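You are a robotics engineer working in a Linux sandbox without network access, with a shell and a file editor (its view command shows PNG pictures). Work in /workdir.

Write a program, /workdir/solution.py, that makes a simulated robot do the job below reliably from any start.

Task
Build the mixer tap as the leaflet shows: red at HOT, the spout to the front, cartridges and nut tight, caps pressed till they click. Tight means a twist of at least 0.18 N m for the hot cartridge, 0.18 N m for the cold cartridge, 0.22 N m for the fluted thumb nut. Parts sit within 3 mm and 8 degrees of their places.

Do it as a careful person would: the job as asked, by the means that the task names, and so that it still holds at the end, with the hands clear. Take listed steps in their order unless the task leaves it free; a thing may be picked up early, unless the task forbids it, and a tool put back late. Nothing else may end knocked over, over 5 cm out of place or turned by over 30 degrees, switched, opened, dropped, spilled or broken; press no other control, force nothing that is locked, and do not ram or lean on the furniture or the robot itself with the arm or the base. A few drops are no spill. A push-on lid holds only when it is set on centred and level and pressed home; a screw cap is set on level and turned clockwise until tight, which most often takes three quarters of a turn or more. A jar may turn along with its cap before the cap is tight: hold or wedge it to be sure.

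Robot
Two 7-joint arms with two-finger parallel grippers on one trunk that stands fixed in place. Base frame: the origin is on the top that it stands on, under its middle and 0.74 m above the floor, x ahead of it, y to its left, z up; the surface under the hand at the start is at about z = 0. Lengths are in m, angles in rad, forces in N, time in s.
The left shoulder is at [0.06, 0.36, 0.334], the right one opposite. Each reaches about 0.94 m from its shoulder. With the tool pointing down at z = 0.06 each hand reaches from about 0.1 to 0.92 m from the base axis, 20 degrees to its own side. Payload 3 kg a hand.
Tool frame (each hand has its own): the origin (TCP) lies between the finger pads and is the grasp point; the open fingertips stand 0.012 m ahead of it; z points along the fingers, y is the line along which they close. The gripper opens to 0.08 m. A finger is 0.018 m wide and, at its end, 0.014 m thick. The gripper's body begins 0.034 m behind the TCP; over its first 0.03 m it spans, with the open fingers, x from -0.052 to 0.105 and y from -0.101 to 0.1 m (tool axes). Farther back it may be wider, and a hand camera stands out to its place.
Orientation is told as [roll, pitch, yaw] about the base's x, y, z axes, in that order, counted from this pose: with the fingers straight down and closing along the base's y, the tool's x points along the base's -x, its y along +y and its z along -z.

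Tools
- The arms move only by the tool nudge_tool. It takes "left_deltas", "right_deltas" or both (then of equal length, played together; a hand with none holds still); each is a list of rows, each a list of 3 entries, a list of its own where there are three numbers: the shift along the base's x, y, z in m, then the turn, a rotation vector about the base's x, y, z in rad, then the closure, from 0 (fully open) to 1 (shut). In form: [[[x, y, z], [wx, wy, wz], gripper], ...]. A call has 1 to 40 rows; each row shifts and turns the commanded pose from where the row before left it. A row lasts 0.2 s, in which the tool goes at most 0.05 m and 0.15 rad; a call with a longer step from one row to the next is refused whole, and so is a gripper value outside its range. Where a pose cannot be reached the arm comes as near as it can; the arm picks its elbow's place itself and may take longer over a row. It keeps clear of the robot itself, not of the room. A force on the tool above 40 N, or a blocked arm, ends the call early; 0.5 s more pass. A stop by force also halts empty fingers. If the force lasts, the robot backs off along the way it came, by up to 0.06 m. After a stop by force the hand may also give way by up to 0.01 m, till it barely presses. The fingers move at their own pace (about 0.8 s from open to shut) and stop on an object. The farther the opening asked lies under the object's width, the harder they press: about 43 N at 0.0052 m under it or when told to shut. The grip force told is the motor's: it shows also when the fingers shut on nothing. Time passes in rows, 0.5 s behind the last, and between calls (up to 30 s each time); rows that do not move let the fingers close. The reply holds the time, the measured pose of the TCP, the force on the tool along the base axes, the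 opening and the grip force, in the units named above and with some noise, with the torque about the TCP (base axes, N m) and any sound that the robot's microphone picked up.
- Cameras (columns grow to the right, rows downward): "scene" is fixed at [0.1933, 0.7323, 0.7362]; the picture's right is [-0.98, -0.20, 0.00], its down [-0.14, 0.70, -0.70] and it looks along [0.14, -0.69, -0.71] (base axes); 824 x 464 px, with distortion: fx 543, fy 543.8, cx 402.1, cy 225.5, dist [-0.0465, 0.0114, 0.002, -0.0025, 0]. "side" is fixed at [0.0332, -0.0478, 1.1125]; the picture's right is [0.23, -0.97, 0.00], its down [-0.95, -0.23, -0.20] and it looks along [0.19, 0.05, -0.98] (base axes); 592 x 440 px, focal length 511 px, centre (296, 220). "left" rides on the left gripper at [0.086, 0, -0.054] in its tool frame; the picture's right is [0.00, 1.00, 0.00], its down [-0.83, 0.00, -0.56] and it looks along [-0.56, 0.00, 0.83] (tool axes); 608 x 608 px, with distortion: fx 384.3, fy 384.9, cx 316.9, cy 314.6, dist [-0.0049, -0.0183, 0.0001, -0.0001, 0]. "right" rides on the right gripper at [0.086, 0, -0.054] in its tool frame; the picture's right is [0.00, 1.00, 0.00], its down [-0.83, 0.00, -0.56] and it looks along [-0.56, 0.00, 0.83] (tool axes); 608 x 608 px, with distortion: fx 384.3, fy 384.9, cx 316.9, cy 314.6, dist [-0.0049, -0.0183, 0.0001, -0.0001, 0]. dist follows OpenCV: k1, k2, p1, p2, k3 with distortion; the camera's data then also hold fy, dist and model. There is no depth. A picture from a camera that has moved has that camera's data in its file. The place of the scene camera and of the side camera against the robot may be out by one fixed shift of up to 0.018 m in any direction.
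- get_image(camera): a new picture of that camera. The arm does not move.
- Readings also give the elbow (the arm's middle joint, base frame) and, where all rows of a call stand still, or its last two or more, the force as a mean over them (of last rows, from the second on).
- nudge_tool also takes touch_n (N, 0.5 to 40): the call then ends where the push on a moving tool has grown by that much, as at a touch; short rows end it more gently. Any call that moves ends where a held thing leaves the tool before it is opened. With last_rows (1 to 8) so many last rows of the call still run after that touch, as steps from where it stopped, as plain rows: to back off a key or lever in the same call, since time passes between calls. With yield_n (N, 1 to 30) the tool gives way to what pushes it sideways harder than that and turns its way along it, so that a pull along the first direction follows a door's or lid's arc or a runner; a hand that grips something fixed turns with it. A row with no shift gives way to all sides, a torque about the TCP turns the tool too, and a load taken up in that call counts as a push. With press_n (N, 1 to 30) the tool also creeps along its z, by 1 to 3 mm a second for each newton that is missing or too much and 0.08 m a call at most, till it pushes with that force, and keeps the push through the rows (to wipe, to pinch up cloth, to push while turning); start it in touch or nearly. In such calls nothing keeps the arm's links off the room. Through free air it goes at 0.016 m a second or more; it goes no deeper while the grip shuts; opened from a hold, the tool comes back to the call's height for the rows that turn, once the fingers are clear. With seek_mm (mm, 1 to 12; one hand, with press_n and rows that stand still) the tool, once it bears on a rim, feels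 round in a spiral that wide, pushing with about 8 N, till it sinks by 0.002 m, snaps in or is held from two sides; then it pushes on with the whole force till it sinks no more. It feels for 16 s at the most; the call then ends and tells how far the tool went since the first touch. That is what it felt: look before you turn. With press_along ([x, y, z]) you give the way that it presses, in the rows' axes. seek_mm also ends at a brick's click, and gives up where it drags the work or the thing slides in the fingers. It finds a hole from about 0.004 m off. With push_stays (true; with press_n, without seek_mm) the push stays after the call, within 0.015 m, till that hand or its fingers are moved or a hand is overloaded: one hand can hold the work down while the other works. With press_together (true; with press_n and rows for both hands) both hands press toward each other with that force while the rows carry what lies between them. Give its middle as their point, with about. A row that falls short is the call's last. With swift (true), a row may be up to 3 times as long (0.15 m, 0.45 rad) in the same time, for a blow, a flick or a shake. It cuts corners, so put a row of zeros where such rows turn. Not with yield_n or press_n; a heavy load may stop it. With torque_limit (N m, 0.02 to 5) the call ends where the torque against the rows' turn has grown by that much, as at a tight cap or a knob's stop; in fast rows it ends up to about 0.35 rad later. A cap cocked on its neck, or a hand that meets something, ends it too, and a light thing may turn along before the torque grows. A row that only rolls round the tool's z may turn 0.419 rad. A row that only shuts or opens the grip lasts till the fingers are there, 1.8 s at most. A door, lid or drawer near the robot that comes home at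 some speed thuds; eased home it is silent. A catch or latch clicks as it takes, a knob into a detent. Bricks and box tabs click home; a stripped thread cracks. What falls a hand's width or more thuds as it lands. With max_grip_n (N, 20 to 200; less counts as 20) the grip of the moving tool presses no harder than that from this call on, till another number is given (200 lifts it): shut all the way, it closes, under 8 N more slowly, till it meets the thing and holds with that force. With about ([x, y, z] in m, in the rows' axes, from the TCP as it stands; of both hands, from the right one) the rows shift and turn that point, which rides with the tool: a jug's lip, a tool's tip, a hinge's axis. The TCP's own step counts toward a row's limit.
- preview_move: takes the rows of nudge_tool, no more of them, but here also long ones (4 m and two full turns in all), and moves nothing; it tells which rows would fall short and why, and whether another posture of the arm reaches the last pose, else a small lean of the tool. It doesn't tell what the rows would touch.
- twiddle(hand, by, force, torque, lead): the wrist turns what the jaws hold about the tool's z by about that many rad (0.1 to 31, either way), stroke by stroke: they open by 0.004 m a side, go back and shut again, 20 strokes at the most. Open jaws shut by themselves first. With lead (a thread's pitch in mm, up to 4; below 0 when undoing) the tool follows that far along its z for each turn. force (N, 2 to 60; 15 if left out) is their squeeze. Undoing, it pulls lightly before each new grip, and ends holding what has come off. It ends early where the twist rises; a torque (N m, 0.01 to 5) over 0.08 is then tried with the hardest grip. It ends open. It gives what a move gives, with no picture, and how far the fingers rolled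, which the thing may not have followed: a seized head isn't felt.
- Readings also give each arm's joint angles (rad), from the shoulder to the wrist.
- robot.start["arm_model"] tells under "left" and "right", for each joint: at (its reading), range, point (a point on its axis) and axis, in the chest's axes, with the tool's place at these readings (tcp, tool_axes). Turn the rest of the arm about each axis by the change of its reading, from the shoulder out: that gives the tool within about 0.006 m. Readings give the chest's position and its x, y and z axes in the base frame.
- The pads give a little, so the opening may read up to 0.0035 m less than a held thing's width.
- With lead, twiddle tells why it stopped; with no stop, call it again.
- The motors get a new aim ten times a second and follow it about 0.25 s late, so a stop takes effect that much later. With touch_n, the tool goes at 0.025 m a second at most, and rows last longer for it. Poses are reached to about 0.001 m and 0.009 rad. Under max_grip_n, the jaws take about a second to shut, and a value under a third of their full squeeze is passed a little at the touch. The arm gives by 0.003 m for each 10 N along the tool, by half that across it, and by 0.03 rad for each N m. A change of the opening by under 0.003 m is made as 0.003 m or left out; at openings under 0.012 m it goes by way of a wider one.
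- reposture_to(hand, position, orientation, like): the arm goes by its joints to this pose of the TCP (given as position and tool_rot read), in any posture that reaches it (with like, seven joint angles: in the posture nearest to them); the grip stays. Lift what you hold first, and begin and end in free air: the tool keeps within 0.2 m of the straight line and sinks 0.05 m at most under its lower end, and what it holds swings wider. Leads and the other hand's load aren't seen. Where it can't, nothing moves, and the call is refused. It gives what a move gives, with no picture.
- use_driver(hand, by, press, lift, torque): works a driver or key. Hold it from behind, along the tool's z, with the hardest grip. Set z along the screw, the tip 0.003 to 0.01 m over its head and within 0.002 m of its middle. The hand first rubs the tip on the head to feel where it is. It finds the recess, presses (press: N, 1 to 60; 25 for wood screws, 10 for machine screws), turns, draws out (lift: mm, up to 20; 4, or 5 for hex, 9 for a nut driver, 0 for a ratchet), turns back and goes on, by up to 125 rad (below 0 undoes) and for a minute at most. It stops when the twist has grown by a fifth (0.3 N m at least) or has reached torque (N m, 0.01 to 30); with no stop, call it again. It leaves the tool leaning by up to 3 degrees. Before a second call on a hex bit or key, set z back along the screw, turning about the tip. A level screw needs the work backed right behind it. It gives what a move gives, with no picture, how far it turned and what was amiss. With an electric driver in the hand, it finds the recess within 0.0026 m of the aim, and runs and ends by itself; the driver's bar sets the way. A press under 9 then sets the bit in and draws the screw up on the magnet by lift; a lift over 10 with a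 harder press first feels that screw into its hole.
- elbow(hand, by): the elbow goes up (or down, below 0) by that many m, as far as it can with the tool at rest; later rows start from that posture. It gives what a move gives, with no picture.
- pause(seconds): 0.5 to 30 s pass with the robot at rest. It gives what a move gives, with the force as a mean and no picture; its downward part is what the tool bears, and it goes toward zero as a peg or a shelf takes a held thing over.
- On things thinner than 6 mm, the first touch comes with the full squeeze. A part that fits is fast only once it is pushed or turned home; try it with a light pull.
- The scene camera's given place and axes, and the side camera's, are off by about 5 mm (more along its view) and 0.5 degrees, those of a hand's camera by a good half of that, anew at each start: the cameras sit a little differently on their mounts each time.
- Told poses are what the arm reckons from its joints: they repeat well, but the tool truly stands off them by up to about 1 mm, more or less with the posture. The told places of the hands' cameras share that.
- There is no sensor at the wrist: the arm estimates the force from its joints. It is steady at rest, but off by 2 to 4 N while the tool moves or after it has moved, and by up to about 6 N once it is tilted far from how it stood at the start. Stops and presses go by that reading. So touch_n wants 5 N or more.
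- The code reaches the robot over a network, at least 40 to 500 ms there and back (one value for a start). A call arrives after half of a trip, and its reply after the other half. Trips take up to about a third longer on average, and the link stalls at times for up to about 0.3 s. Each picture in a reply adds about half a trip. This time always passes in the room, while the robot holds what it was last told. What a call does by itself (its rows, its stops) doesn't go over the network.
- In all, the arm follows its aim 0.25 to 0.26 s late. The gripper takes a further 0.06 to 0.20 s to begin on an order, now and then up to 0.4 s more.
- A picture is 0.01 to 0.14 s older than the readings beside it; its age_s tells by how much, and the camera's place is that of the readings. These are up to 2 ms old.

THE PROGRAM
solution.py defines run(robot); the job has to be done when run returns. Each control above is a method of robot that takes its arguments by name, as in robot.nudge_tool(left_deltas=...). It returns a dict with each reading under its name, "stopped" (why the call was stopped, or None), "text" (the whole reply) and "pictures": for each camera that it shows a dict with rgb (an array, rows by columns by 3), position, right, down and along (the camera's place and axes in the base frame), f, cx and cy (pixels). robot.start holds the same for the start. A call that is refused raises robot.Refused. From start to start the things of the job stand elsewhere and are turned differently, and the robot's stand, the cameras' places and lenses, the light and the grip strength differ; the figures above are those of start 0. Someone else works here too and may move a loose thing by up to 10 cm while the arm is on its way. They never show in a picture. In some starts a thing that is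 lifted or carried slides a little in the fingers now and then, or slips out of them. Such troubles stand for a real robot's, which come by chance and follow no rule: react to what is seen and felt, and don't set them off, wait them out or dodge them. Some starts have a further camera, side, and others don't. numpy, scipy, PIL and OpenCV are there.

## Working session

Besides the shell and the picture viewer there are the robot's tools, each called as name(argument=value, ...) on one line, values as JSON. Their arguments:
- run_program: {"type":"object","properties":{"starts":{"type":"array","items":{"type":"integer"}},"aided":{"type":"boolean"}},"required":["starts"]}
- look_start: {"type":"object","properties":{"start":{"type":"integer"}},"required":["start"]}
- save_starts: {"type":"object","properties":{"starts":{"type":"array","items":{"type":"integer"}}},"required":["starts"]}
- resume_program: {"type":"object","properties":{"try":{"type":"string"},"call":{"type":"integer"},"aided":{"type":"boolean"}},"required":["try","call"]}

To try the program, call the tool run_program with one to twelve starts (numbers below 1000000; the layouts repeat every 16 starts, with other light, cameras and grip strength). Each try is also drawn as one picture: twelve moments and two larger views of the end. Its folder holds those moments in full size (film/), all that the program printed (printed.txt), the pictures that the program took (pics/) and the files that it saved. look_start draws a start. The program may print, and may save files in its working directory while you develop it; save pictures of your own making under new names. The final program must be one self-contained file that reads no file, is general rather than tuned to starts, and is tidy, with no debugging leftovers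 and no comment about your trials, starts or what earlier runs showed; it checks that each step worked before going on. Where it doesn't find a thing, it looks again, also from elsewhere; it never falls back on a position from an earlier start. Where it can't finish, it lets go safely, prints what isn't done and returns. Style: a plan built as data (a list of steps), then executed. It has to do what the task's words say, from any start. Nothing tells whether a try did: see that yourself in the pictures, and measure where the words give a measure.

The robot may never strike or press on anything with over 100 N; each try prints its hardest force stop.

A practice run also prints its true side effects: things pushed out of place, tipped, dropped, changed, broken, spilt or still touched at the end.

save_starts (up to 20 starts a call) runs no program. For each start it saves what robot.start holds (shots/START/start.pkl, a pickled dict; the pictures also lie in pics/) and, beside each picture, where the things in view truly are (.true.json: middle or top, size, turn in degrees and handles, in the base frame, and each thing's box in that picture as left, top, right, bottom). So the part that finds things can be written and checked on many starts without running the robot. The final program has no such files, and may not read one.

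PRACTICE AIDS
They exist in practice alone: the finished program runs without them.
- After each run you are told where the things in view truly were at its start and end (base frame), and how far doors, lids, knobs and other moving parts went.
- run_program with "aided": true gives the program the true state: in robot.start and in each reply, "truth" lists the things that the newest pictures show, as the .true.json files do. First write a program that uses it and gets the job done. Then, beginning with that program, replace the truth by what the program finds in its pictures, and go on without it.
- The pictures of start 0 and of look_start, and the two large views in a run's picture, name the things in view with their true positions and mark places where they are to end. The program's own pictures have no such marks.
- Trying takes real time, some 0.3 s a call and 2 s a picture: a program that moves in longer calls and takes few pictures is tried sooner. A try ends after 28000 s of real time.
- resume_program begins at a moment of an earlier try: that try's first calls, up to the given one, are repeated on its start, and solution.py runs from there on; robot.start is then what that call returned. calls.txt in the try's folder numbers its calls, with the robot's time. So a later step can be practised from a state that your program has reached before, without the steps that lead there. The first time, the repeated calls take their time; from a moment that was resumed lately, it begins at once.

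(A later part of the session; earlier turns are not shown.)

```bash
cd /workdir && ls -la . src dev && wc -l src/* && cat dev/mk.sh
```

```text
.:
total 128
drwxr-xr-x 10 agent agent  4096 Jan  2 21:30 .
drwxr-xr-x 22 root  root   4096 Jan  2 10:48 ..
drwxr-xr-x  2 agent agent  4096 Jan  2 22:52 __pycache__
drwxr-xr-x  2 agent agent  4096 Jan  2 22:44 dev
drwxr-xr-x  2 agent agent  4096 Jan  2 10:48 pics
drwxr-xr-x 52 agent agent  4096 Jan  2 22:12 runs
drwxr-xr-x 18 agent agent  4096 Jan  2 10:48 shots
-rw-r--r--  1 agent agent 86791 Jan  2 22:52 solution.py
drwxr-xr-x  2 agent agent  4096 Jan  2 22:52 src
drwxr-xr-x  3 agent agent  4096 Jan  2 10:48 start0
drwxr-xr-x  3 agent agent  4096 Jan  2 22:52 tmp

dev:
total 144
drwxr-xr-x  2 agent agent 4096 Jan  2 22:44 .
drwxr-xr-x 10 agent agent 4096 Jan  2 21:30 ..
-rw-r--r--  1 agent agent 2820 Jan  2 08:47 ba.py
-rw-r--r--  1 agent agent 2446 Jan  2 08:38 base.py
-rw-r--r--  1 agent agent 1004 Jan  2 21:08 data.py
-rw-r--r--  1 agent agent  986 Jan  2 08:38 e1.py
-rw-r--r--  1 agent agent 1278 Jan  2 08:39 e2.py
-rw-r--r--  1 agent agent  900 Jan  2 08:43 e3.py
-rw-r--r--  1 agent agent 1796 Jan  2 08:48 e4.py
-rw-r--r--  1 agent agent  455 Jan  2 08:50 e5.py
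-rw-r--r--  1 agent agent 2413 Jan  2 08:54 e6.py
-rw-r--r--  1 agent agent 1964 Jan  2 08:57 e7.py
-rw-r--r--  1 agent agent  768 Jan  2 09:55 e8.py
-rw-r--r--  1 agent agent 1460 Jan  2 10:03 edges.py
-rw-r--r--  1 agent agent 1063 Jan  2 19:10 fake.py
-rw-r--r--  1 agent agent 1293 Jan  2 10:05 handfit.py
-rw-r--r--  1 agent agent 1698 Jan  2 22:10 held.py
-rw-r--r--  1 agent agent 3076 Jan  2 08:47 hough.py
-rw-r--r--  1 agent agent 4232 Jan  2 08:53 kin.py
-rw-r--r--  1 agent agent 1106 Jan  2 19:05 lay.py
-rw-r--r--  1 agent agent  947 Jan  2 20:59 log.py
-rw-r--r--  1 agent agent 2401 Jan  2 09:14 man.py
-rw-r--r--  1 agent agent 2536 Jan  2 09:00 man2.py
-rwxr-xr-x  1 agent agent  152 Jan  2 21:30 mk.sh
-rw-r--r--  1 agent agent  878 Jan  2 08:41 mont.py
-rw-r--r--  1 agent agent 1968 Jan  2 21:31 plantest.py
-rw-r--r--  1 agent agent 2015 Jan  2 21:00 probe_job.py
-rw-r--r--  1 agent agent 1130 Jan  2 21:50 show.py
-rwxr-xr-x  1 agent agent  335 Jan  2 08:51 show.sh
-rw-r--r--  1 agent agent 1597 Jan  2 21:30 spy.py
-rw-r--r--  1 agent agent 1696 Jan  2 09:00 st0.py
-rw-r--r--  1 agent agent 2530 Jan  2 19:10 survey_job.py
-rw-r--r--  1 agent agent  397 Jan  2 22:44 trouble.py
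-rw-r--r--  1 agent agent  227 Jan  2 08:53 truth.py
-rw-r--r--  1 agent agent 2551 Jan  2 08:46 vis.py

src:
total 112
drwxr-xr-x  2 agent agent  4096 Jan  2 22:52 .
drwxr-xr-x 10 agent agent  4096 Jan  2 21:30 ..
-rw-r--r--  1 agent agent  1693 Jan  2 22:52 00_head.py
-rw-r--r--  1 agent agent  6345 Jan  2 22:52 10_geom.py
-rw-r--r--  1 agent agent  9398 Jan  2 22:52 20_view.py
-rw-r--r--  1 agent agent 10817 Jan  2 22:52 30_parts.py
-rw-r--r--  1 agent agent  3624 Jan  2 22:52 35_edges.py
-rw-r--r--  1 agent agent  8204 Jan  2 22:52 40_room.py
-rw-r--r--  1 agent agent 15182 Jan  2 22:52 50_arm.py
-rw-r--r--  1 agent agent  6334 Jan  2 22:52 60_grasp.py
-rw-r--r--  1 agent agent 14199 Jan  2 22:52 70_job.py
-rw-r--r--  1 agent agent  7175 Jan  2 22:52 75_steps.py
-rw-r--r--  1 agent agent  2223 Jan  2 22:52 80_plan.py
   55 src/00_head.py
  151 src/10_geom.py
  209 src/20_view.py
  220 src/30_parts.py
   66 src/35_edges.py
  152 src/40_room.py
  305 src/50_arm.py
  141 src/60_grasp.py
  294 src/70_job.py
  175 src/75_steps.py
   48 src/80_plan.py
 1816 total
#!/bin/bash
cd /workdir; cat src/00_head.py dev/spy.py $(ls src/*.py | tail -n +2) > solution.py; python -m py_compile solution.py && wc -l solution.py
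```

```bash
cd /workdir && cat src/00_head.py src/10_geom.py src/20_view.py
```

```text
"""Builds the mixer tap on its board, part by part, in the leaflet's order."""
import re
from collections import Counter
from contextlib import suppress
from dataclasses import dataclass, field, replace
from functools import cached_property, lru_cache
from itertools import chain, islice, product
from typing import Callable

import cv2
import numpy as np
from numpy.linalg import norm
from scipy.ndimage import maximum_filter
from scipy.optimize import least_squares
from scipy.spatial.transform import Rotation

MM = 0.001
UP = np.array([0.0, 0.0, 1.0])
FINGERS_DOWN = np.diag([-1.0, 1.0, -1.0])

# The robot
JOINT_MARGINS = np.array([0.3, 0.3, 0.3, 0.15, 0.3, 0.2, 0.4])
LINK_RADIUS = 0.065
FULL_OPENING = 0.08
CAMERA_AT = np.array([0.086, 0.0, -0.054])
CAMERA_ALONG = np.array([-0.5625, 0.0, 0.8268])
TRAVEL_HEIGHT = 0.16
LOOK_HEIGHT = 0.055
CARRY_GAP = 0.012
LEANS = (0, 0.2, 0.35, 0.5, 0.65, 0.8, 0.95)

# The board, in its own frame: x away from the robot, y toward HOT
LABEL_AT = (-39 * MM, 78 * MM, 14.1 * MM)
LABEL_HALF = (6.95 * MM, 21.93 * MM)
SEATS = {'hot': (0.0, 78 * MM), 'cold': (0.0, -78 * MM), 'middle': (0.0, 0.0)}
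SEAT_PROFILES = {'hot': ((15, 45.4), (10.8, 50.4)), 'cold': ((15, 45.4), (10.8, 50.4)),
                 'middle': ((17, 40), (8.8, 82), (4, 93.6))}  # radius and top of each step, in mm
BOARD_HALF = (55 * MM, 136 * MM)
RACK_TOP = 18 * MM
LEAFLET_SLOPE = np.radians(60)
LEAFLET_TOP = 0.275


class Trouble(Exception):
    """A step did not go as it should; it may be tried again."""


class Dropped(Trouble):
    """A part has left the hand."""


class Unseated(Trouble):
    """The part that the step before has set on a seat has to be set there anew."""


# ---------------------------------------------------------------- geometry

def turn(axis, angle):
    """Rotation matrices about a unit axis, one for each angle."""
    k = np.cross(np.eye(3), axis)
    angle = np.asarray(angle, float)[..., None, None]
    return np.eye(3) + np.sin(angle) * k + (1 - np.cos(angle)) * (k @ k)


def apply(rotation, vector):
    return (rotation @ np.asarray(vector)[..., None])[..., 0]


def wrap(angle, period=2 * np.pi):
    return (angle + period / 2) % period - period / 2


def heading(angle):
    return np.stack([np.cos(angle), np.sin(angle)], -1)


def bearing(vector):
    return float(np.arctan2(vector[1], vector[0]))


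def point(xy, z):
    return np.array([xy[0], xy[1], z], float)


def grid(*axes):
    """All combinations of the axes' values, one to a row."""
    return np.stack(np.meshgrid(*axes, indexing='ij'), -1).reshape(-1, len(axes))


def span(reach, step):
    count = int(round(reach / step))
    return np.arange(-count, count + 1) * step


def attitude(yaw, lean=0.0):
    """The tool's axes. A lean tips the hand's body away from its camera, with the jaws level."""
    return turn(UP, yaw) @ turn([0, 1, 0], lean) @ FINGERS_DOWN


@dataclass(frozen=True)
class Pose:
    at: np.ndarray
    yaw: float
    lean: float = 0.0

    @property
    def axes(self):
        return attitude(self.yaw, self.lean)

    def moved(self, shift):
        return replace(self, at=self.at + shift)

    def level(self, z):
        return replace(self, at=point(self.at, z))


def difference(at, axes, goal):
    """The shift and the turn that lead from a place and axes to a pose."""
    return goal.at - at, Rotation.from_matrix(goal.axes @ axes.T).as_rotvec()


def angle_about(axis, u, v):
    return np.arctan2(np.cross(u, v) @ axis, np.sum(u * v, -1) - (u @ axis) * (v @ axis))


def angles_for_dot(axis, u, v, wanted):
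    """The two turns of u about the axis after which u.v has the wanted value."""
    middle = angle_about(axis, u, v)
    size = norm(np.cross(u, axis), axis=-1) * norm(np.cross(v, axis), axis=-1)
    cosine = (wanted - (u @ axis) * (v @ axis)) / (size + 1e-12)
    offset = np.arccos(np.where(abs(cosine) <= 1, cosine, np.nan))
    return middle - offset, middle + offset


class Chain:
    """Forward and inverse kinematics of one arm, in the base frame."""

    def __init__(self, model, chest, chest_axes):
        axes = np.array(chest_axes).T
        self.at = np.array(model['at'])
        self.low, self.high = np.array(model['range']).T
        self.points = np.array(model['point']) @ axes.T + chest
        self.axes = np.array(model['axis']) @ axes.T
        self.axes /= norm(self.axes, axis=1)[:, None]
        self.tcp = axes @ model['tcp'] + chest
        self.tool = Rotation.from_matrix(axes @ np.array(model['tool_axes']).T).as_matrix()
        self.shoulder = self.points[1]
        self.backward = np.ones(7)
        self.backward[4] = np.sign(self.axes[4] @ (self.points[3] - self.points[5]))
        self.backward[6] = np.sign(self.axes[6] @ (self.points[6] - self.tcp))

    def forward(self, joints):
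        """The tool's place and axes, and each joint's place and axis."""
        rotation = np.eye(3)
        place = self.points[0] + np.zeros(joints.shape[:-1] + (3,))
        places, axes = [], []
        for i, following in enumerate([*self.points[1:], self.tcp]):
            rotation = rotation @ turn(self.axes[i], joints[..., i] - self.at[i])
            places.append(place)
            axes.append(rotation @ self.axes[i])
            place = place + rotation @ (following - self.points[i])
        return place, rotation @ self.tool, np.stack(places, -2), np.stack(axes, -2)

    def inverse(self, pose, samples=160):
        """The postures that reach a pose, found by sweeping the last joint."""
        a, (_, shoulder, _, elbow, _, wrist, flange) = self.axes, self.points
        d7 = np.linspace(self.low[6], self.high[6], samples) - self.at[6]
        r7 = pose.axes @ self.tool.T
        r6 = r7 @ turn(a[6], -d7)
        back = shoulder - (pose.at + r7 @ (flange - self.tcp) + r6 @ (wrist - flange))
        upper, lower = shoulder - elbow, wrist - elbow
        found = []
        for d4 in angles_for_dot(a[3], lower, upper, (upper @ upper + lower @ lower - np.sum(back ** 2, -1)) / 2):
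            from_forearm = apply(turn(a[3], -d4), upper) - lower
            from_hand = apply(r6.swapaxes(1, 2), back)
            for d6 in angles_for_dot(a[5], from_hand, a[4], from_forearm @ a[4]):
                d5 = angle_about(a[4], apply(turn(a[5], d6), from_hand), from_forearm)
                r3 = r6 @ turn(a[5], -d6) @ turn(a[4], -d5) @ turn(a[3], -d4)
                for d2 in angles_for_dot(a[1], a[2], a[0], r3 @ a[2] @ a[0]):
                    d1 = angle_about(a[0], turn(a[1], d2) @ a[2], r3 @ a[2])
                    d3 = angle_about(a[2], a[3], turn(a[1], -d2) @ turn(a[0], -d1) @ r3 @ a[3])
                    found.append(np.stack([d1, d2, d3, d4, d5, d6, d7], -1))
        middle = (self.low + self.high) / 2
        joints = wrap(np.vstack(found) + self.at - middle) + middle
        return joints[np.all((joints > self.low) & (joints < self.high), 1)]

    def strain(self, joints):
        """How awkward postures are: twisted out of the arm's plane, or near the joints' ends."""
        margin = np.minimum(joints - self.low, self.high - joints)
        near_end = np.clip(1 - margin / JOINT_MARGINS, 0, None) ** 2
        twist = abs(joints[..., 2]) + 0.5 * abs(joints[..., 4])
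        return twist + 3 * near_end.sum(-1) + 3 * np.clip(0.6 - joints[..., 3], 0, None)

    def links(self, joints):
        """Centres of balls of LINK_RADIUS that enclose the arm from the shoulder to the hand."""
        _, _, p, a = self.forward(joints)
        p, a = np.moveaxis(p, -2, 0), np.moveaxis(a * self.backward[:, None], -2, 0)
        balls = [p[1] + side * a[1] for side in (-0.06, 0, 0.06)]
        balls += [p[1] + share * (p[2] - p[1]) for share in (0.3, 0.6, 0.85)]
        balls += [p[3] + side * a[3] for side in (-0.055, 0, 0.055)]
        balls += [p[5] + back * a[4] for back in (0.3, 0.22)]
        balls += [p[5] + back * a[4] + side * a[5] for back in (0.11, 0) for side in (-0.05, 0.05)]
        balls += [p[6] + along * a[6] for along in (0.085, 0.15)]
        return np.stack(balls, -2)


# ---------------------------------------------------------------- pictures

class View:
    """One picture of a hand's camera, with the camera's true place on its mount."""

    def __init__(self, picture, mount, opening):
        self.rgb = picture['rgb']
        self.opening = opening
        self.focal = float(picture['f']), float(picture.get('fy', picture['f']))
        self.centre = float(picture['cx']), float(picture['cy'])
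        self.lens = [float(k) for k in picture.get('dist', [0] * 5)]
        told = np.array([picture['right'], picture['down'], picture['along']]).T
        self.told_axes = Rotation.from_matrix(told).as_matrix()
        self.told_origin = np.array(picture['position'])
        self.remount(mount)

    def remount(self, mount):
        self.origin = self.told_origin + self.told_axes @ mount[:3]
        self.axes = self.told_axes @ Rotation.from_rotvec(mount[3:]).as_matrix()

    def from_tool(self, points):
        """Points given in the tool's frame, in the base frame."""
        camera = np.array([[0, 1, 0], np.cross(CAMERA_ALONG, [0, 1, 0]), CAMERA_ALONG])
        return self.told_origin + (points - CAMERA_AT) @ (self.told_axes @ camera).T

    @cached_property
    def tones(self):
        """The colours, balanced on the white of the fingers and scaled so that a middling one is 1."""
        tones = cv2.GaussianBlur(np.sqrt(self.rgb.astype(np.float32) / 255), (0, 0), 0.6)
        aside = self.opening / 2 + np.array([17, 19, 21]) * MM
        white = np.median(sample(tones, self.project(self.from_tool(
            grid([8 * MM], np.r_[aside, -aside], np.array([-24, -22, -20]) * MM)))), 0)
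        balance = np.clip(white / max(white[1], 1e-3), 0.88, 1.08)
        return tones / (balance * np.median(tones[::4, ::4, 1])).astype(np.float32)

    @cached_property
    def slopes(self):
        return [cv2.Sobel(self.tones, cv2.CV_32F, *order, ksize=3) / 8 for order in ((1, 0), (0, 1))]

    @cached_property
    def unhidden(self):
        """1 where the picture shows the room, 0 on the fingers and along the edge."""
        mask = np.zeros(self.rgb.shape[:2], np.uint8)
        mask[3:-3, 3:-3] = 1
        for box in finger_boxes(self.opening):
            outline = self.project(self.from_tool(grid(*np.reshape(box, (3, 2)))))
            cv2.fillConvexPoly(mask, cv2.convexHull(outline.astype(np.int32)), 0)
        return mask.astype(np.float32)

    def project(self, points):
        local = (points - self.origin.astype(points.dtype)) @ self.axes.astype(points.dtype)
        depth = np.maximum(local[..., 2], 1e-3)
        x, y = np.clip(local[..., 0] / depth, -1.3, 1.3), np.clip(local[..., 1] / depth, -1.3, 1.3)
        k1, k2, p1, p2, k3 = self.lens
        r2 = x * x + y * y
        scale = 1 + r2 * (k1 + r2 * (k2 + r2 * k3))
        u = x * scale + 2 * p1 * x * y + p2 * (r2 + 2 * x * x)
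        v = y * scale + 2 * p2 * x * y + p1 * (r2 + 2 * y * y)
        return np.stack([u * self.focal[0] + self.centre[0], v * self.focal[1] + self.centre[1]], -1)

    def sees(self, points):
        return sample(self.unhidden, self.project(points)) > 0.99


def sample(image, pixels):
    """The image's values at these pixels, interpolated; 0 outside it."""
    flat = pixels.reshape(-1, 2).astype(np.float32)
    padded = np.resize(flat, (-(-len(flat) // 1024), 1024, 2))
    values = cv2.remap(image, padded, None, cv2.INTER_LINEAR)
    return values.reshape(-1, *image.shape[2:])[:len(flat)].reshape(pixels.shape[:-1] + image.shape[2:])


class Area:
    """A grid over a part of the table, on which pictures are laid out as seen from straight above."""

    def __init__(self, middle, reach, step):
        self.step = step
        xs, ys = (m + span(r, step) for m, r in zip(middle, np.broadcast_to(reach, 2)))
        self.xy = grid(xs, ys).reshape(len(xs), len(ys), 2).astype(np.float32)

    def points(self, z):
        return np.dstack([self.xy, np.full(self.xy.shape[:2], z, np.float32)])

    def lay_out(self, view, z):
        """The view's colours on the level plane at this height, and where it shows that plane."""
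        pixels = view.project(self.points(z))
        return sample(view.tones, pixels), sample(view.unhidden, pixels) > 0.99

    def value_at(self, values, xy):
        return sample(values, ((xy - self.xy[0, 0]) / self.step)[..., ::-1])

    def peaks(self, values, apart, count):
        """The highest local maxima above 0, as pairs of a value and a place."""
        found = np.argwhere((values == maximum_filter(values, int(apart / self.step))) & (values > 0))
        found = found[np.argsort(-values[tuple(found.T)])[:count]]
        return [(float(values[i, j]), self.xy[i, j].astype(float)) for i, j in found]


def red(tones):
    return tones[..., 0] - np.maximum(tones[..., 1], tones[..., 2])


def blue(tones):
    return tones[..., 2] - np.maximum(tones[..., 0], tones[..., 1])


def pale(tones):
    return 2 * np.minimum(tones[..., 0], tones[..., 2]) - tones[..., 1]


def dark(tones):
    return -np.maximum(tones[..., 0], tones[..., 1])


def brown(tones):
    return np.minimum(2 * (tones[..., 0] - tones[..., 1]), 2 * (tones[..., 1] - tones[..., 2]))


# ---------------------------------------------------------------- the board

@dataclass(frozen=True)
class Board:
    xy: np.ndarray
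    yaw: float

    def place(self, local):
        return np.asarray(local) @ turn(UP, self.yaw).T + point(self.xy, 0)

    def seat(self, name):
        return self.place(point(SEATS[name], 0))[:2]


def spot_board(view, near):
    """The board by its red and its blue label, or None."""
    area = Area(near, 0.45, 1.5 * MM)
    tones, _ = area.lay_out(view, LABEL_AT[2])
    reds, blues = (cv2.blur(np.clip(tint(tones), 0, None), (7, 7)) for tint in (red, blue))
    along = LABEL_AT[1] + np.linspace(-0.75, 0.75, 9)[:, None] * LABEL_HALF[1]
    best, board = 0.06, None
    for _, hot in area.peaks(cv2.blur(reds, (17, 17)), 0.03, 10):
        for _, cold in area.peaks(cv2.blur(blues, (17, 17)), 0.03, 6):
            if abs(norm(hot - cold) - 2 * LABEL_AT[1]) < 0.025:
                way, middle = (hot - cold) / norm(hot - cold), (hot + cold) / 2
                score = min(np.sort(area.value_at(reds, middle + along * way))[2] / 2,
                            np.sort(area.value_at(blues, middle - along * way))[2])
                if score > best:
                    yaw = bearing(way) - np.pi / 2
                    best, board = score, Board(middle - LABEL_AT[0] * heading(yaw), yaw)
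    return board


def label_outline(side):
    """Points along the edges of a label, and the outward direction at each."""
    points, outward = [], []
    for across, count in ((0, 14), (1, 6)):
        for sign in (-1, 1):
            edge = np.zeros((count, 3))
            edge[:, across] = sign
            outward.append(edge.copy())
            edge[:, 1 - across] = np.linspace(-0.8, 0.8, count)
            points.append(edge * [*LABEL_HALF, 0] + np.multiply(LABEL_AT, [1, side, 1]))
    return np.vstack(points), np.vstack(outward)


def label_edges(view, board, side, window):
    """Where a label's edges show near their expected place: points, pixels and edge normals."""
    points, outward = label_outline(side)
    pixels = view.project(board.place(points))
    ahead = view.project(board.place(points + 0.1 * MM * np.cross(UP, outward))) - pixels
    normals = ahead[:, ::-1] * [-1, 1] / (norm(ahead, axis=1)[:, None] + 1e-9)
    normals *= np.sign(np.sum(normals * (view.project(board.place(points + MM * outward)) - pixels), 1))[:, None]
    steps = span(window + 1, 0.25)
    tones = sample(view.tones, pixels[:, None] + normals[:, None] * steps[:, None])
    tint = tones[..., 0] - tones[..., 1] if side > 0 else tones[..., 2] - tones[..., 0]
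    fall = tint[:, :-8] - tint[:, 8:]
    near_peak = abs(np.arange(fall.shape[1]) - fall.argmax(1)[:, None]) < 8
    weights = np.clip(fall - 0.6 * fall.max(1)[:, None], 0, None) * near_peak
    offsets = weights @ steps[4:-4] / (weights.sum(1) + 1e-9)
    good = (fall.max(1) > 0.07) & (abs(offsets) < window - 0.3) & view.sees(board.place(points))
    good &= good.mean() > 0.6
    return points[good], (pixels + normals * offsets[:, None])[good], normals[good]


def fit_mount_and_board(views, board):
    """The camera's true place on its hand and the board's place, from the labels in several views."""
    usual = np.array([5 * MM] * 3 + [0.006] * 3)
    state = np.r_[np.zeros(6), board.xy, board.yaw]

    def misfit(trial):
        misses = [trial[:6] / usual]
        for view, points, pixels, normals in edges:
            view.remount(trial[:6])
            misses.append(np.sum((view.project(Board(trial[6:8], trial[8]).place(points)) - pixels) * normals, 1))
        return np.concatenate(misses)

    for window in (14, 14, 10, 6, 4, 2.5, 2):
        for view in views:
            view.remount(state[:6])
        edges = [(view, *label_edges(view, Board(state[6:8], state[8]), side, window))
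                 for view in views for side in (1, -1)]
        fit = least_squares(misfit, state, loss='soft_l1', f_scale=max(0.3, window / 8), x_scale=MM)
        state = fit.x
    if len(fit.fun) < 200 or np.median(abs(fit.fun)) > 0.5:
        raise Trouble('the labels on the board do not show clearly')
    for view in views:
        view.remount(state[:6])
    return state[:6], Board(state[6:8], state[8])
```

```bash
cd /workdir && cat src/30_parts.py src/35_edges.py
```

```text
# ---------------------------------------------------------------- the parts

@dataclass(frozen=True, eq=False)
class Kind:
    """A kind of part. Lengths are in mm, heights count from its foot, and limbs run along its x."""
    name: str
    count: int
    radius: float
    height: float
    tint: Callable      # the colour in which its upper face stands out
    face: float         # the height of that face
    bands: tuple        # pairs of radii: one on the face, one off it
    rims: tuple         # radius and height of its sharp round edges
    tips: float         # the height to which the fingertips come down on it
    width: float        # what the jaws read on it
    racked: float = 0   # the height of its foot where it comes on a rack
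    limbs: int = 0      # how many stand out round it, evenly spaced
    limb: tuple = ()    # distance, height and radius along one of them
    flats: int = 0      # how many flats it has for the jaws
    squash: float = 0   # for a soft part, how much under its width the jaws are closed

    def limb_points(self, aside, lift):
        """Points along every limb, moved by these shares of its radius, and the way that each limb runs."""
        path = np.array(self.limb, float)
        along = np.linspace(path[0, 0], path[-1, 0], 24 // self.limbs)
        height, radius = (np.interp(along, path[:, 0], path[:, i]) for i in (1, 2))
        points = np.c_[along, aside * radius, height + lift * radius] * MM
        ways = np.gradient(points, axis=0)
        turns = turn(UP, np.arange(self.limbs) * 2 * np.pi / self.limbs)
        return [np.vstack(v @ turns.swapaxes(1, 2)) for v in (points, ways / norm(ways, axis=1)[:, None])]

    def footprint(self, yaw):
        """Points round the ground that it covers."""
        points = [np.zeros(3), self.radius * MM * np.c_[heading(np.arange(10) * np.pi / 5), np.zeros(10)]]
        if self.limbs:
            points.append(self.limb_points(0, 0)[0][2::3] * [1.2, 1.2, 0])
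        return np.vstack(points) @ turn(UP, yaw).T


def cartridge(name, tint):
    return Kind(name, 1, 14.5, 56.5, tint, 30, ((8.5, 18),), ((4, 55.4), (12, 30.2)), 14, 24, racked=6, flats=6)


def cap(name, tint):
    return Kind(name, 1, 11, 12, tint, 10, ((8, 14.5), (1, 14.5)), ((11, 10),), 0, 20.7)


KINDS = {kind.name: kind for kind in (
    Kind('spout', 1, 18, 32, pale, 31.5, ((13, 6), (15.5, 21)), ((9.4, 30.6), (18, 30.6), (10.6, 32)), 22, 35.7,
         limbs=1, limb=((22, 14.5, 7.5), (45, 17, 7.5), (72, 36, 7.5), (95, 38, 7.5))),
    Kind('handle', 2, 15, 14, pale, 13, ((10.5, 5.5),), ((8, 13), (13.6, 12), (12, 14)), 0, 27.6,
         limbs=4, limb=((16.5, 7, 3.7), (20.5, 7, 3.7), (23.5, 7, 5), (26, 7, 5))),
    cartridge('hot cartridge', red),
    cartridge('cold cartridge', blue),
    Kind('flange', 2, 26, 10, pale, 9.5, ((18, 13), (22, 27.5)), ((15.6, 9.7), (24.6, 9.2)), 0, 49.8),
    Kind('slip ring', 2, 17, 5, pale, 5, ((12.5, 6), (14.5, 20)), ((9.4, 4.4), (17, 4.8)), 0, 32.5, racked=24),
    Kind('seal', 2, 15.2, 5.5, dark, 4, ((13.3, 5.5), (13.3, 18.5)), ((15.2, 2.5), (11.6, 3.6)), 0.5, 29.4,
         racked=24, squash=1),
    Kind('bell', 2, 20.5, 43, pale, 42, ((7.5, 2), (14.5, 22)), ((4.8, 43), (19.2, 40), (16, 43)), 29, 39.3),
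    Kind('bush', 2, 7.5, 12.5, pale, 12, ((6, 2), (6, 10.5)), ((4.4, 12), (7.5, 12)), 0, 14.1),
    cap('red cap', red),
    cap('blue cap', blue),
    Kind('nut', 1, 17, 20.5, pale, 15, ((11, 20), (2, 20)), ((16.5, 13.5), (12.8, 17.5)), 5, 33))}


@dataclass(eq=False)
class Part:
    kind: Kind
    foot: np.ndarray
    yaw: float = 0.0
    score: float = 0.0

    def posts(self):
        kind, z = self.kind, self.foot[2]
        if kind.flats:
            return [post(self.foot, kind.radius * MM, z + kind.face * MM), post(self.foot, 4.5 * MM, z + kind.height * MM)]
        posts = [post(self.foot, kind.radius * MM, z + kind.height * MM)]
        for i in range(kind.limbs):
            way = MM * heading(self.yaw + i * 2 * np.pi / kind.limbs)
            for (start, _, _), (end, height, radius) in zip(kind.limb, kind.limb[1:]):
                end += 15 * (end > 90)
                posts.append(post(self.foot[:2] + start * way, radius * MM, z + (height + radius) * MM,
                                  self.foot[:2] + end * way))
        return posts


@dataclass(eq=False)
class Rack:
    xy: np.ndarray
    yaw: float

    def posts(self):
        along, across = heading(self.yaw), heading(self.yaw + np.pi / 2)
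        posts = [post(self.xy + aside * across - 0.068 * along, 0.009, RACK_TOP, self.xy + aside * across + 0.068 * along)
                 for aside in (-0.016, 0, 0.016)]
        return posts + [post(self.xy + end * along, 0.0125, 0.024) for end in (-0.054, 0.054)]

    def holds(self, xy):
        return min(norm(self.xy + place * heading(self.yaw) - xy[:2]) for place in (-0.054, 0, 0.054)) < 0.012


# ---------------------------------------------------------------- finding things

def steepness(view, points):
    """The weight of a view at these points: the more, the more steeply it looks down on them."""
    rays = points - view.origin.astype(points.dtype)
    return (rays[..., 2] ** 2 / np.sum(rays ** 2, -1)) ** 3


def contrast(kind, on, off):
    """How well points on a part stand out from points off it, from -1 to 1."""
    return np.clip((on - off) / (0.3 if kind.tint is red else 0.15), -1, 1)


def face_map(views, area, kind, foot):
    """For each place in the area, how much it looks like this kind's face; and whether any view shows it."""
    z, (rows, columns) = foot + kind.face * MM, area.xy.shape[:2]
    margin = int(np.max(kind.bands) * MM / area.step) + 1
    ways = heading(np.arange(16) * np.pi / 8 + 0.1) * MM / area.step
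    total, weight = 0, 0
    for view in views:
        tones, seen = area.lay_out(view, z)
        values = np.pad(kind.tint(tones), margin)

        def ring(radius):
            return [values[i:i + rows, j:j + columns] for i, j in np.rint(margin + ways * radius).astype(int)]

        score = np.min([sum(contrast(kind, *pair) for pair in zip(ring(on), ring(off))) for on, off in kind.bands], 0)
        share = cv2.erode(seen.astype(np.uint8), np.ones((2 * margin - 3,) * 2)) * steepness(view, area.points(z))
        total, weight = total + share * score / len(ways), weight + share
    return total / (weight + 0.01), weight > 0.1


def limb_fit(views, kind, foot):
    """The turn at which limbs show best round a face, and how well they show."""
    yaws = np.arange(0, 2 * np.pi / kind.limbs, 0.02)
    turns = turn(UP, yaws).swapaxes(1, 2)
    middle, left, right = (kind.limb_points(aside, lift)[0] @ turns + foot for aside, lift in ((0, 0.5), (2, 0), (-2, 0)))
    total, weight = 0, 0
    for view in views:
        on, *off = (kind.tint(sample(view.tones, view.project(points))) for points in (middle, left, right))
        share = (view.sees(left) & view.sees(right)) * steepness(view, middle)
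        total, weight = total + np.sum(share * contrast(kind, on, np.maximum(*off)), 1), weight + share.sum(1)
    scores = total / (weight + 0.5)
    near_best = np.clip(scores - 0.8 * scores.max(), 0, None)
    return np.angle(near_best @ np.exp(1j * kind.limbs * yaws)) / kind.limbs, scores.max()


def spindle_shows(views, kind, foot):
    """How well a brass spindle shows over the middle of a coloured face."""
    tip = foot + UP * (kind.height - 2) * MM
    collar = foot + np.c_[8.5 * heading(np.arange(8) * np.pi / 4), np.full(8, kind.face)] * MM
    scores = [np.median(contrast(kind, *(kind.tint(sample(view.tones, view.project(p))) for p in (collar, tip))))
              + np.clip(brown(sample(view.tones, view.project(tip))) / 0.1, -1, 0)
              for view in views if view.sees(tip)]
    return np.median(scores) if scores else 0.0


def candidates(views, area, kind, foot, allowed=True):
    """Places in the area that look like an upright part of this kind with its foot at that height."""
    scores, _ = face_map(views, area, kind, foot)
    parts = []
    for score, xy in area.peaks(scores * allowed, 0.02, 40):
        if score > 0.55:
            part = Part(kind, point(xy, foot), score=score)
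            if kind.limbs:
                part.yaw, shown = limb_fit(views, kind, part.foot)
                part.score = min(score, shown + 0.3)
            if kind.flats:
                part.score = min(score, spindle_shows(views, kind, part.foot) + 0.3)
            parts.append(part)
    return sorted(parts, key=lambda part: -part.score)


def blend(views, area, z, tint):
    """One tint on a level plane, from all views together."""
    total, weight = 0, 1e-9
    for view in views:
        tones, seen = area.lay_out(view, z)
        share = seen * steepness(view, area.points(z))
        total, weight = total + share * tint(tones), weight + share
    return total / weight


def find_racks(views, area, allowed):
    """The wooden racks, as oblongs of brown."""
    wood = np.where(allowed, np.clip(blend(views, area, RACK_TOP, brown) / 0.1, 0, 1), 0).astype(np.float32)
    offsets = span(0.09, area.step)
    yaws = np.arange(0, np.pi, np.pi / 60)
    scores = []
    for yaw in yaws:
        along, across = abs(grid(offsets, offsets) @ heading(np.array([yaw, yaw + np.pi / 2])).T).T
        inside, near = (along < 0.075) & (across < 0.024), (along < 0.085) & (across < 0.034)
        edge = inside & ((along > 0.07) | (across > 0.015))
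        kernel = edge / edge.sum() - (near & ~inside) / (near & ~inside).sum()
        scores.append(cv2.filter2D(wood, -1, kernel.reshape(len(offsets), -1)))
    best = np.argmax(scores, 0).astype(np.float32)
    return [Rack(xy, yaws[int(round(float(area.value_at(best, xy))))])
            for score, xy in area.peaks(np.max(scores, 0), 0.09, 2) if score > 0.55]


def find_leaflet(views, board):
    """The two ends of the foot of the leaflet, which stands behind the board; None where it doesn't show."""
    area = Area(board.xy + [0.25, 0], (0.17, 0.55), 2 * MM)
    paleness = blend(views, area, 0.0, lambda tones: tones[..., 0] + pale(tones))
    paper = (paleness > np.median(paleness[:40]) + 0.6).astype(np.uint8)
    paper = cv2.morphologyEx(paper, cv2.MORPH_CLOSE, np.ones((5, 5)))
    count, labels, stats, _ = cv2.connectedComponentsWithStats(paper)
    if count < 2 or stats[1:, cv2.CC_STAT_AREA].max() < 3000:
        return None
    paper = labels == 1 + stats[1:, cv2.CC_STAT_AREA].argmax()
    columns = np.flatnonzero(paper.any(0))
    x, y = area.xy[paper.argmax(0)[columns], columns].T
    half = len(x) // 3
    slope = np.median((x[half:] - x[:-half]) / (y[half:] - y[:-half]))
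    offset = np.median(x - slope * y)
    on_foot = y[x - slope * y - offset < 0.008]
    return np.array([[offset + slope * end, end] for end in (on_foot.min(), on_foot.max())], float)


# ---------------------------------------------------------------- measuring closely

def outline(kind, feet, axes, origin):
    """Points on the edges of a part, for many poses, as seen from the origin; and the way each edge runs."""
    ring = np.c_[heading(np.arange(40) * np.pi / 20), np.zeros(40)]
    back = axes.swapaxes(-1, -2)
    points = np.vstack([MM * (radius * ring + height * UP) for radius, height in kind.rims]) @ back + feet[:, None]
    ways = np.broadcast_to(np.tile(np.cross(UP, ring), (len(kind.rims), 1)) @ back, points.shape)
    if kind.limbs:
        core, along = kind.limb_points(0, 0)
        radius = norm(kind.limb_points(1, 0)[0] - core, axis=1)[:, None]
        core = core @ back + feet[:, None]
        along = np.broadcast_to(along @ back, core.shape)
        aside = np.cross(along, core - origin)
        aside *= radius / norm(aside, axis=-1, keepdims=True)
        points, ways = np.hstack([points, core + aside, core - aside]), np.hstack([ways, along, along])
    return points, ways


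def edge_fit(view, kind, feet, axes):
    """For many poses of a part, how sharply the picture shows edges where the part has them."""
    points, ways = outline(kind, feet, axes, view.origin)
    pixels = view.project(points)
    along = view.project(points + 0.1 * MM * ways) - pixels
    along /= norm(along, axis=-1, keepdims=True) + 1e-9
    across = sample(view.slopes[0], pixels) * along[..., 1:] - sample(view.slopes[1], pixels) * along[..., :1]
    seen = sample(view.unhidden, pixels)
    return np.sum(seen * np.sqrt(norm(across, axis=-1)), -1) / (0.9 * seen.sum(-1) + 0.1 * seen.shape[-1])


def search(score, reaches, steps):
    """The offsets at which a score is highest, first on a grid and then ever more finely; and that score."""
    offsets, steps = grid(*map(span, reaches, steps)), np.array(steps, float)
    for _ in range(5):
        scores = np.concatenate([score(some) for some in np.array_split(offsets, len(offsets) // 1000 + 1)])
        best, steps = offsets[scores.argmax()], steps / 2
        offsets = best + grid(*map(span, 2 * steps * (np.array(reaches) > 0), steps))
    return best, float(scores.max())


def refine(view, part, aside=0.0, height=0.0, yaw=0.0):
    """An upright part, moved and turned by up to so much to where its edges show best."""
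    def score(offsets):
        return edge_fit(view, part.kind, part.foot + offsets[:, :3], turn(UP, part.yaw + offsets[:, 3]))

    reaches = [aside, aside, height, yaw * bool(part.kind.limbs)]
    best, sharpness = search(score, reaches, [0.5 * MM, 0.5 * MM, 0.7 * MM, 0.03])
    return Part(part.kind, part.foot + best[:3], part.yaw + best[3], sharpness)


def seal_sits(view, part):
    """Whether the brass ring of a seat shows all round, with black rubber round it."""
    ring = np.c_[heading(np.arange(24) * np.pi / 12), np.zeros(24)]
    tones = sample(view.tones, view.project(part.foot + MM * (np.multiply.outer([8, 9, 10, 11, 13.5], ring) + 4.2 * UP)))
    return (tones[:4, :, 0] - tones[:4, :, 2]).max(0).min() > 0.12 and np.median(-dark(tones[4])) < 0.92


def face_shows(view, part):
    """How well the upper face of a part stands out where it is taken to be, from -1 to 1."""
    kind, ring = part.kind, np.c_[heading(np.arange(24) * np.pi / 12), np.zeros(24)]
    on, off = np.moveaxis(part.foot + MM * (np.multiply.outer(kind.bands, ring) + kind.face * UP), 1, 0)
    seen = view.sees(on) & view.sees(off)
    scores = contrast(kind, *(kind.tint(sample(view.tones, view.project(points))) for points in (on, off)))
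    return float(np.min(np.sum(scores * seen, 1) / (seen.sum(1) + 1)))
```

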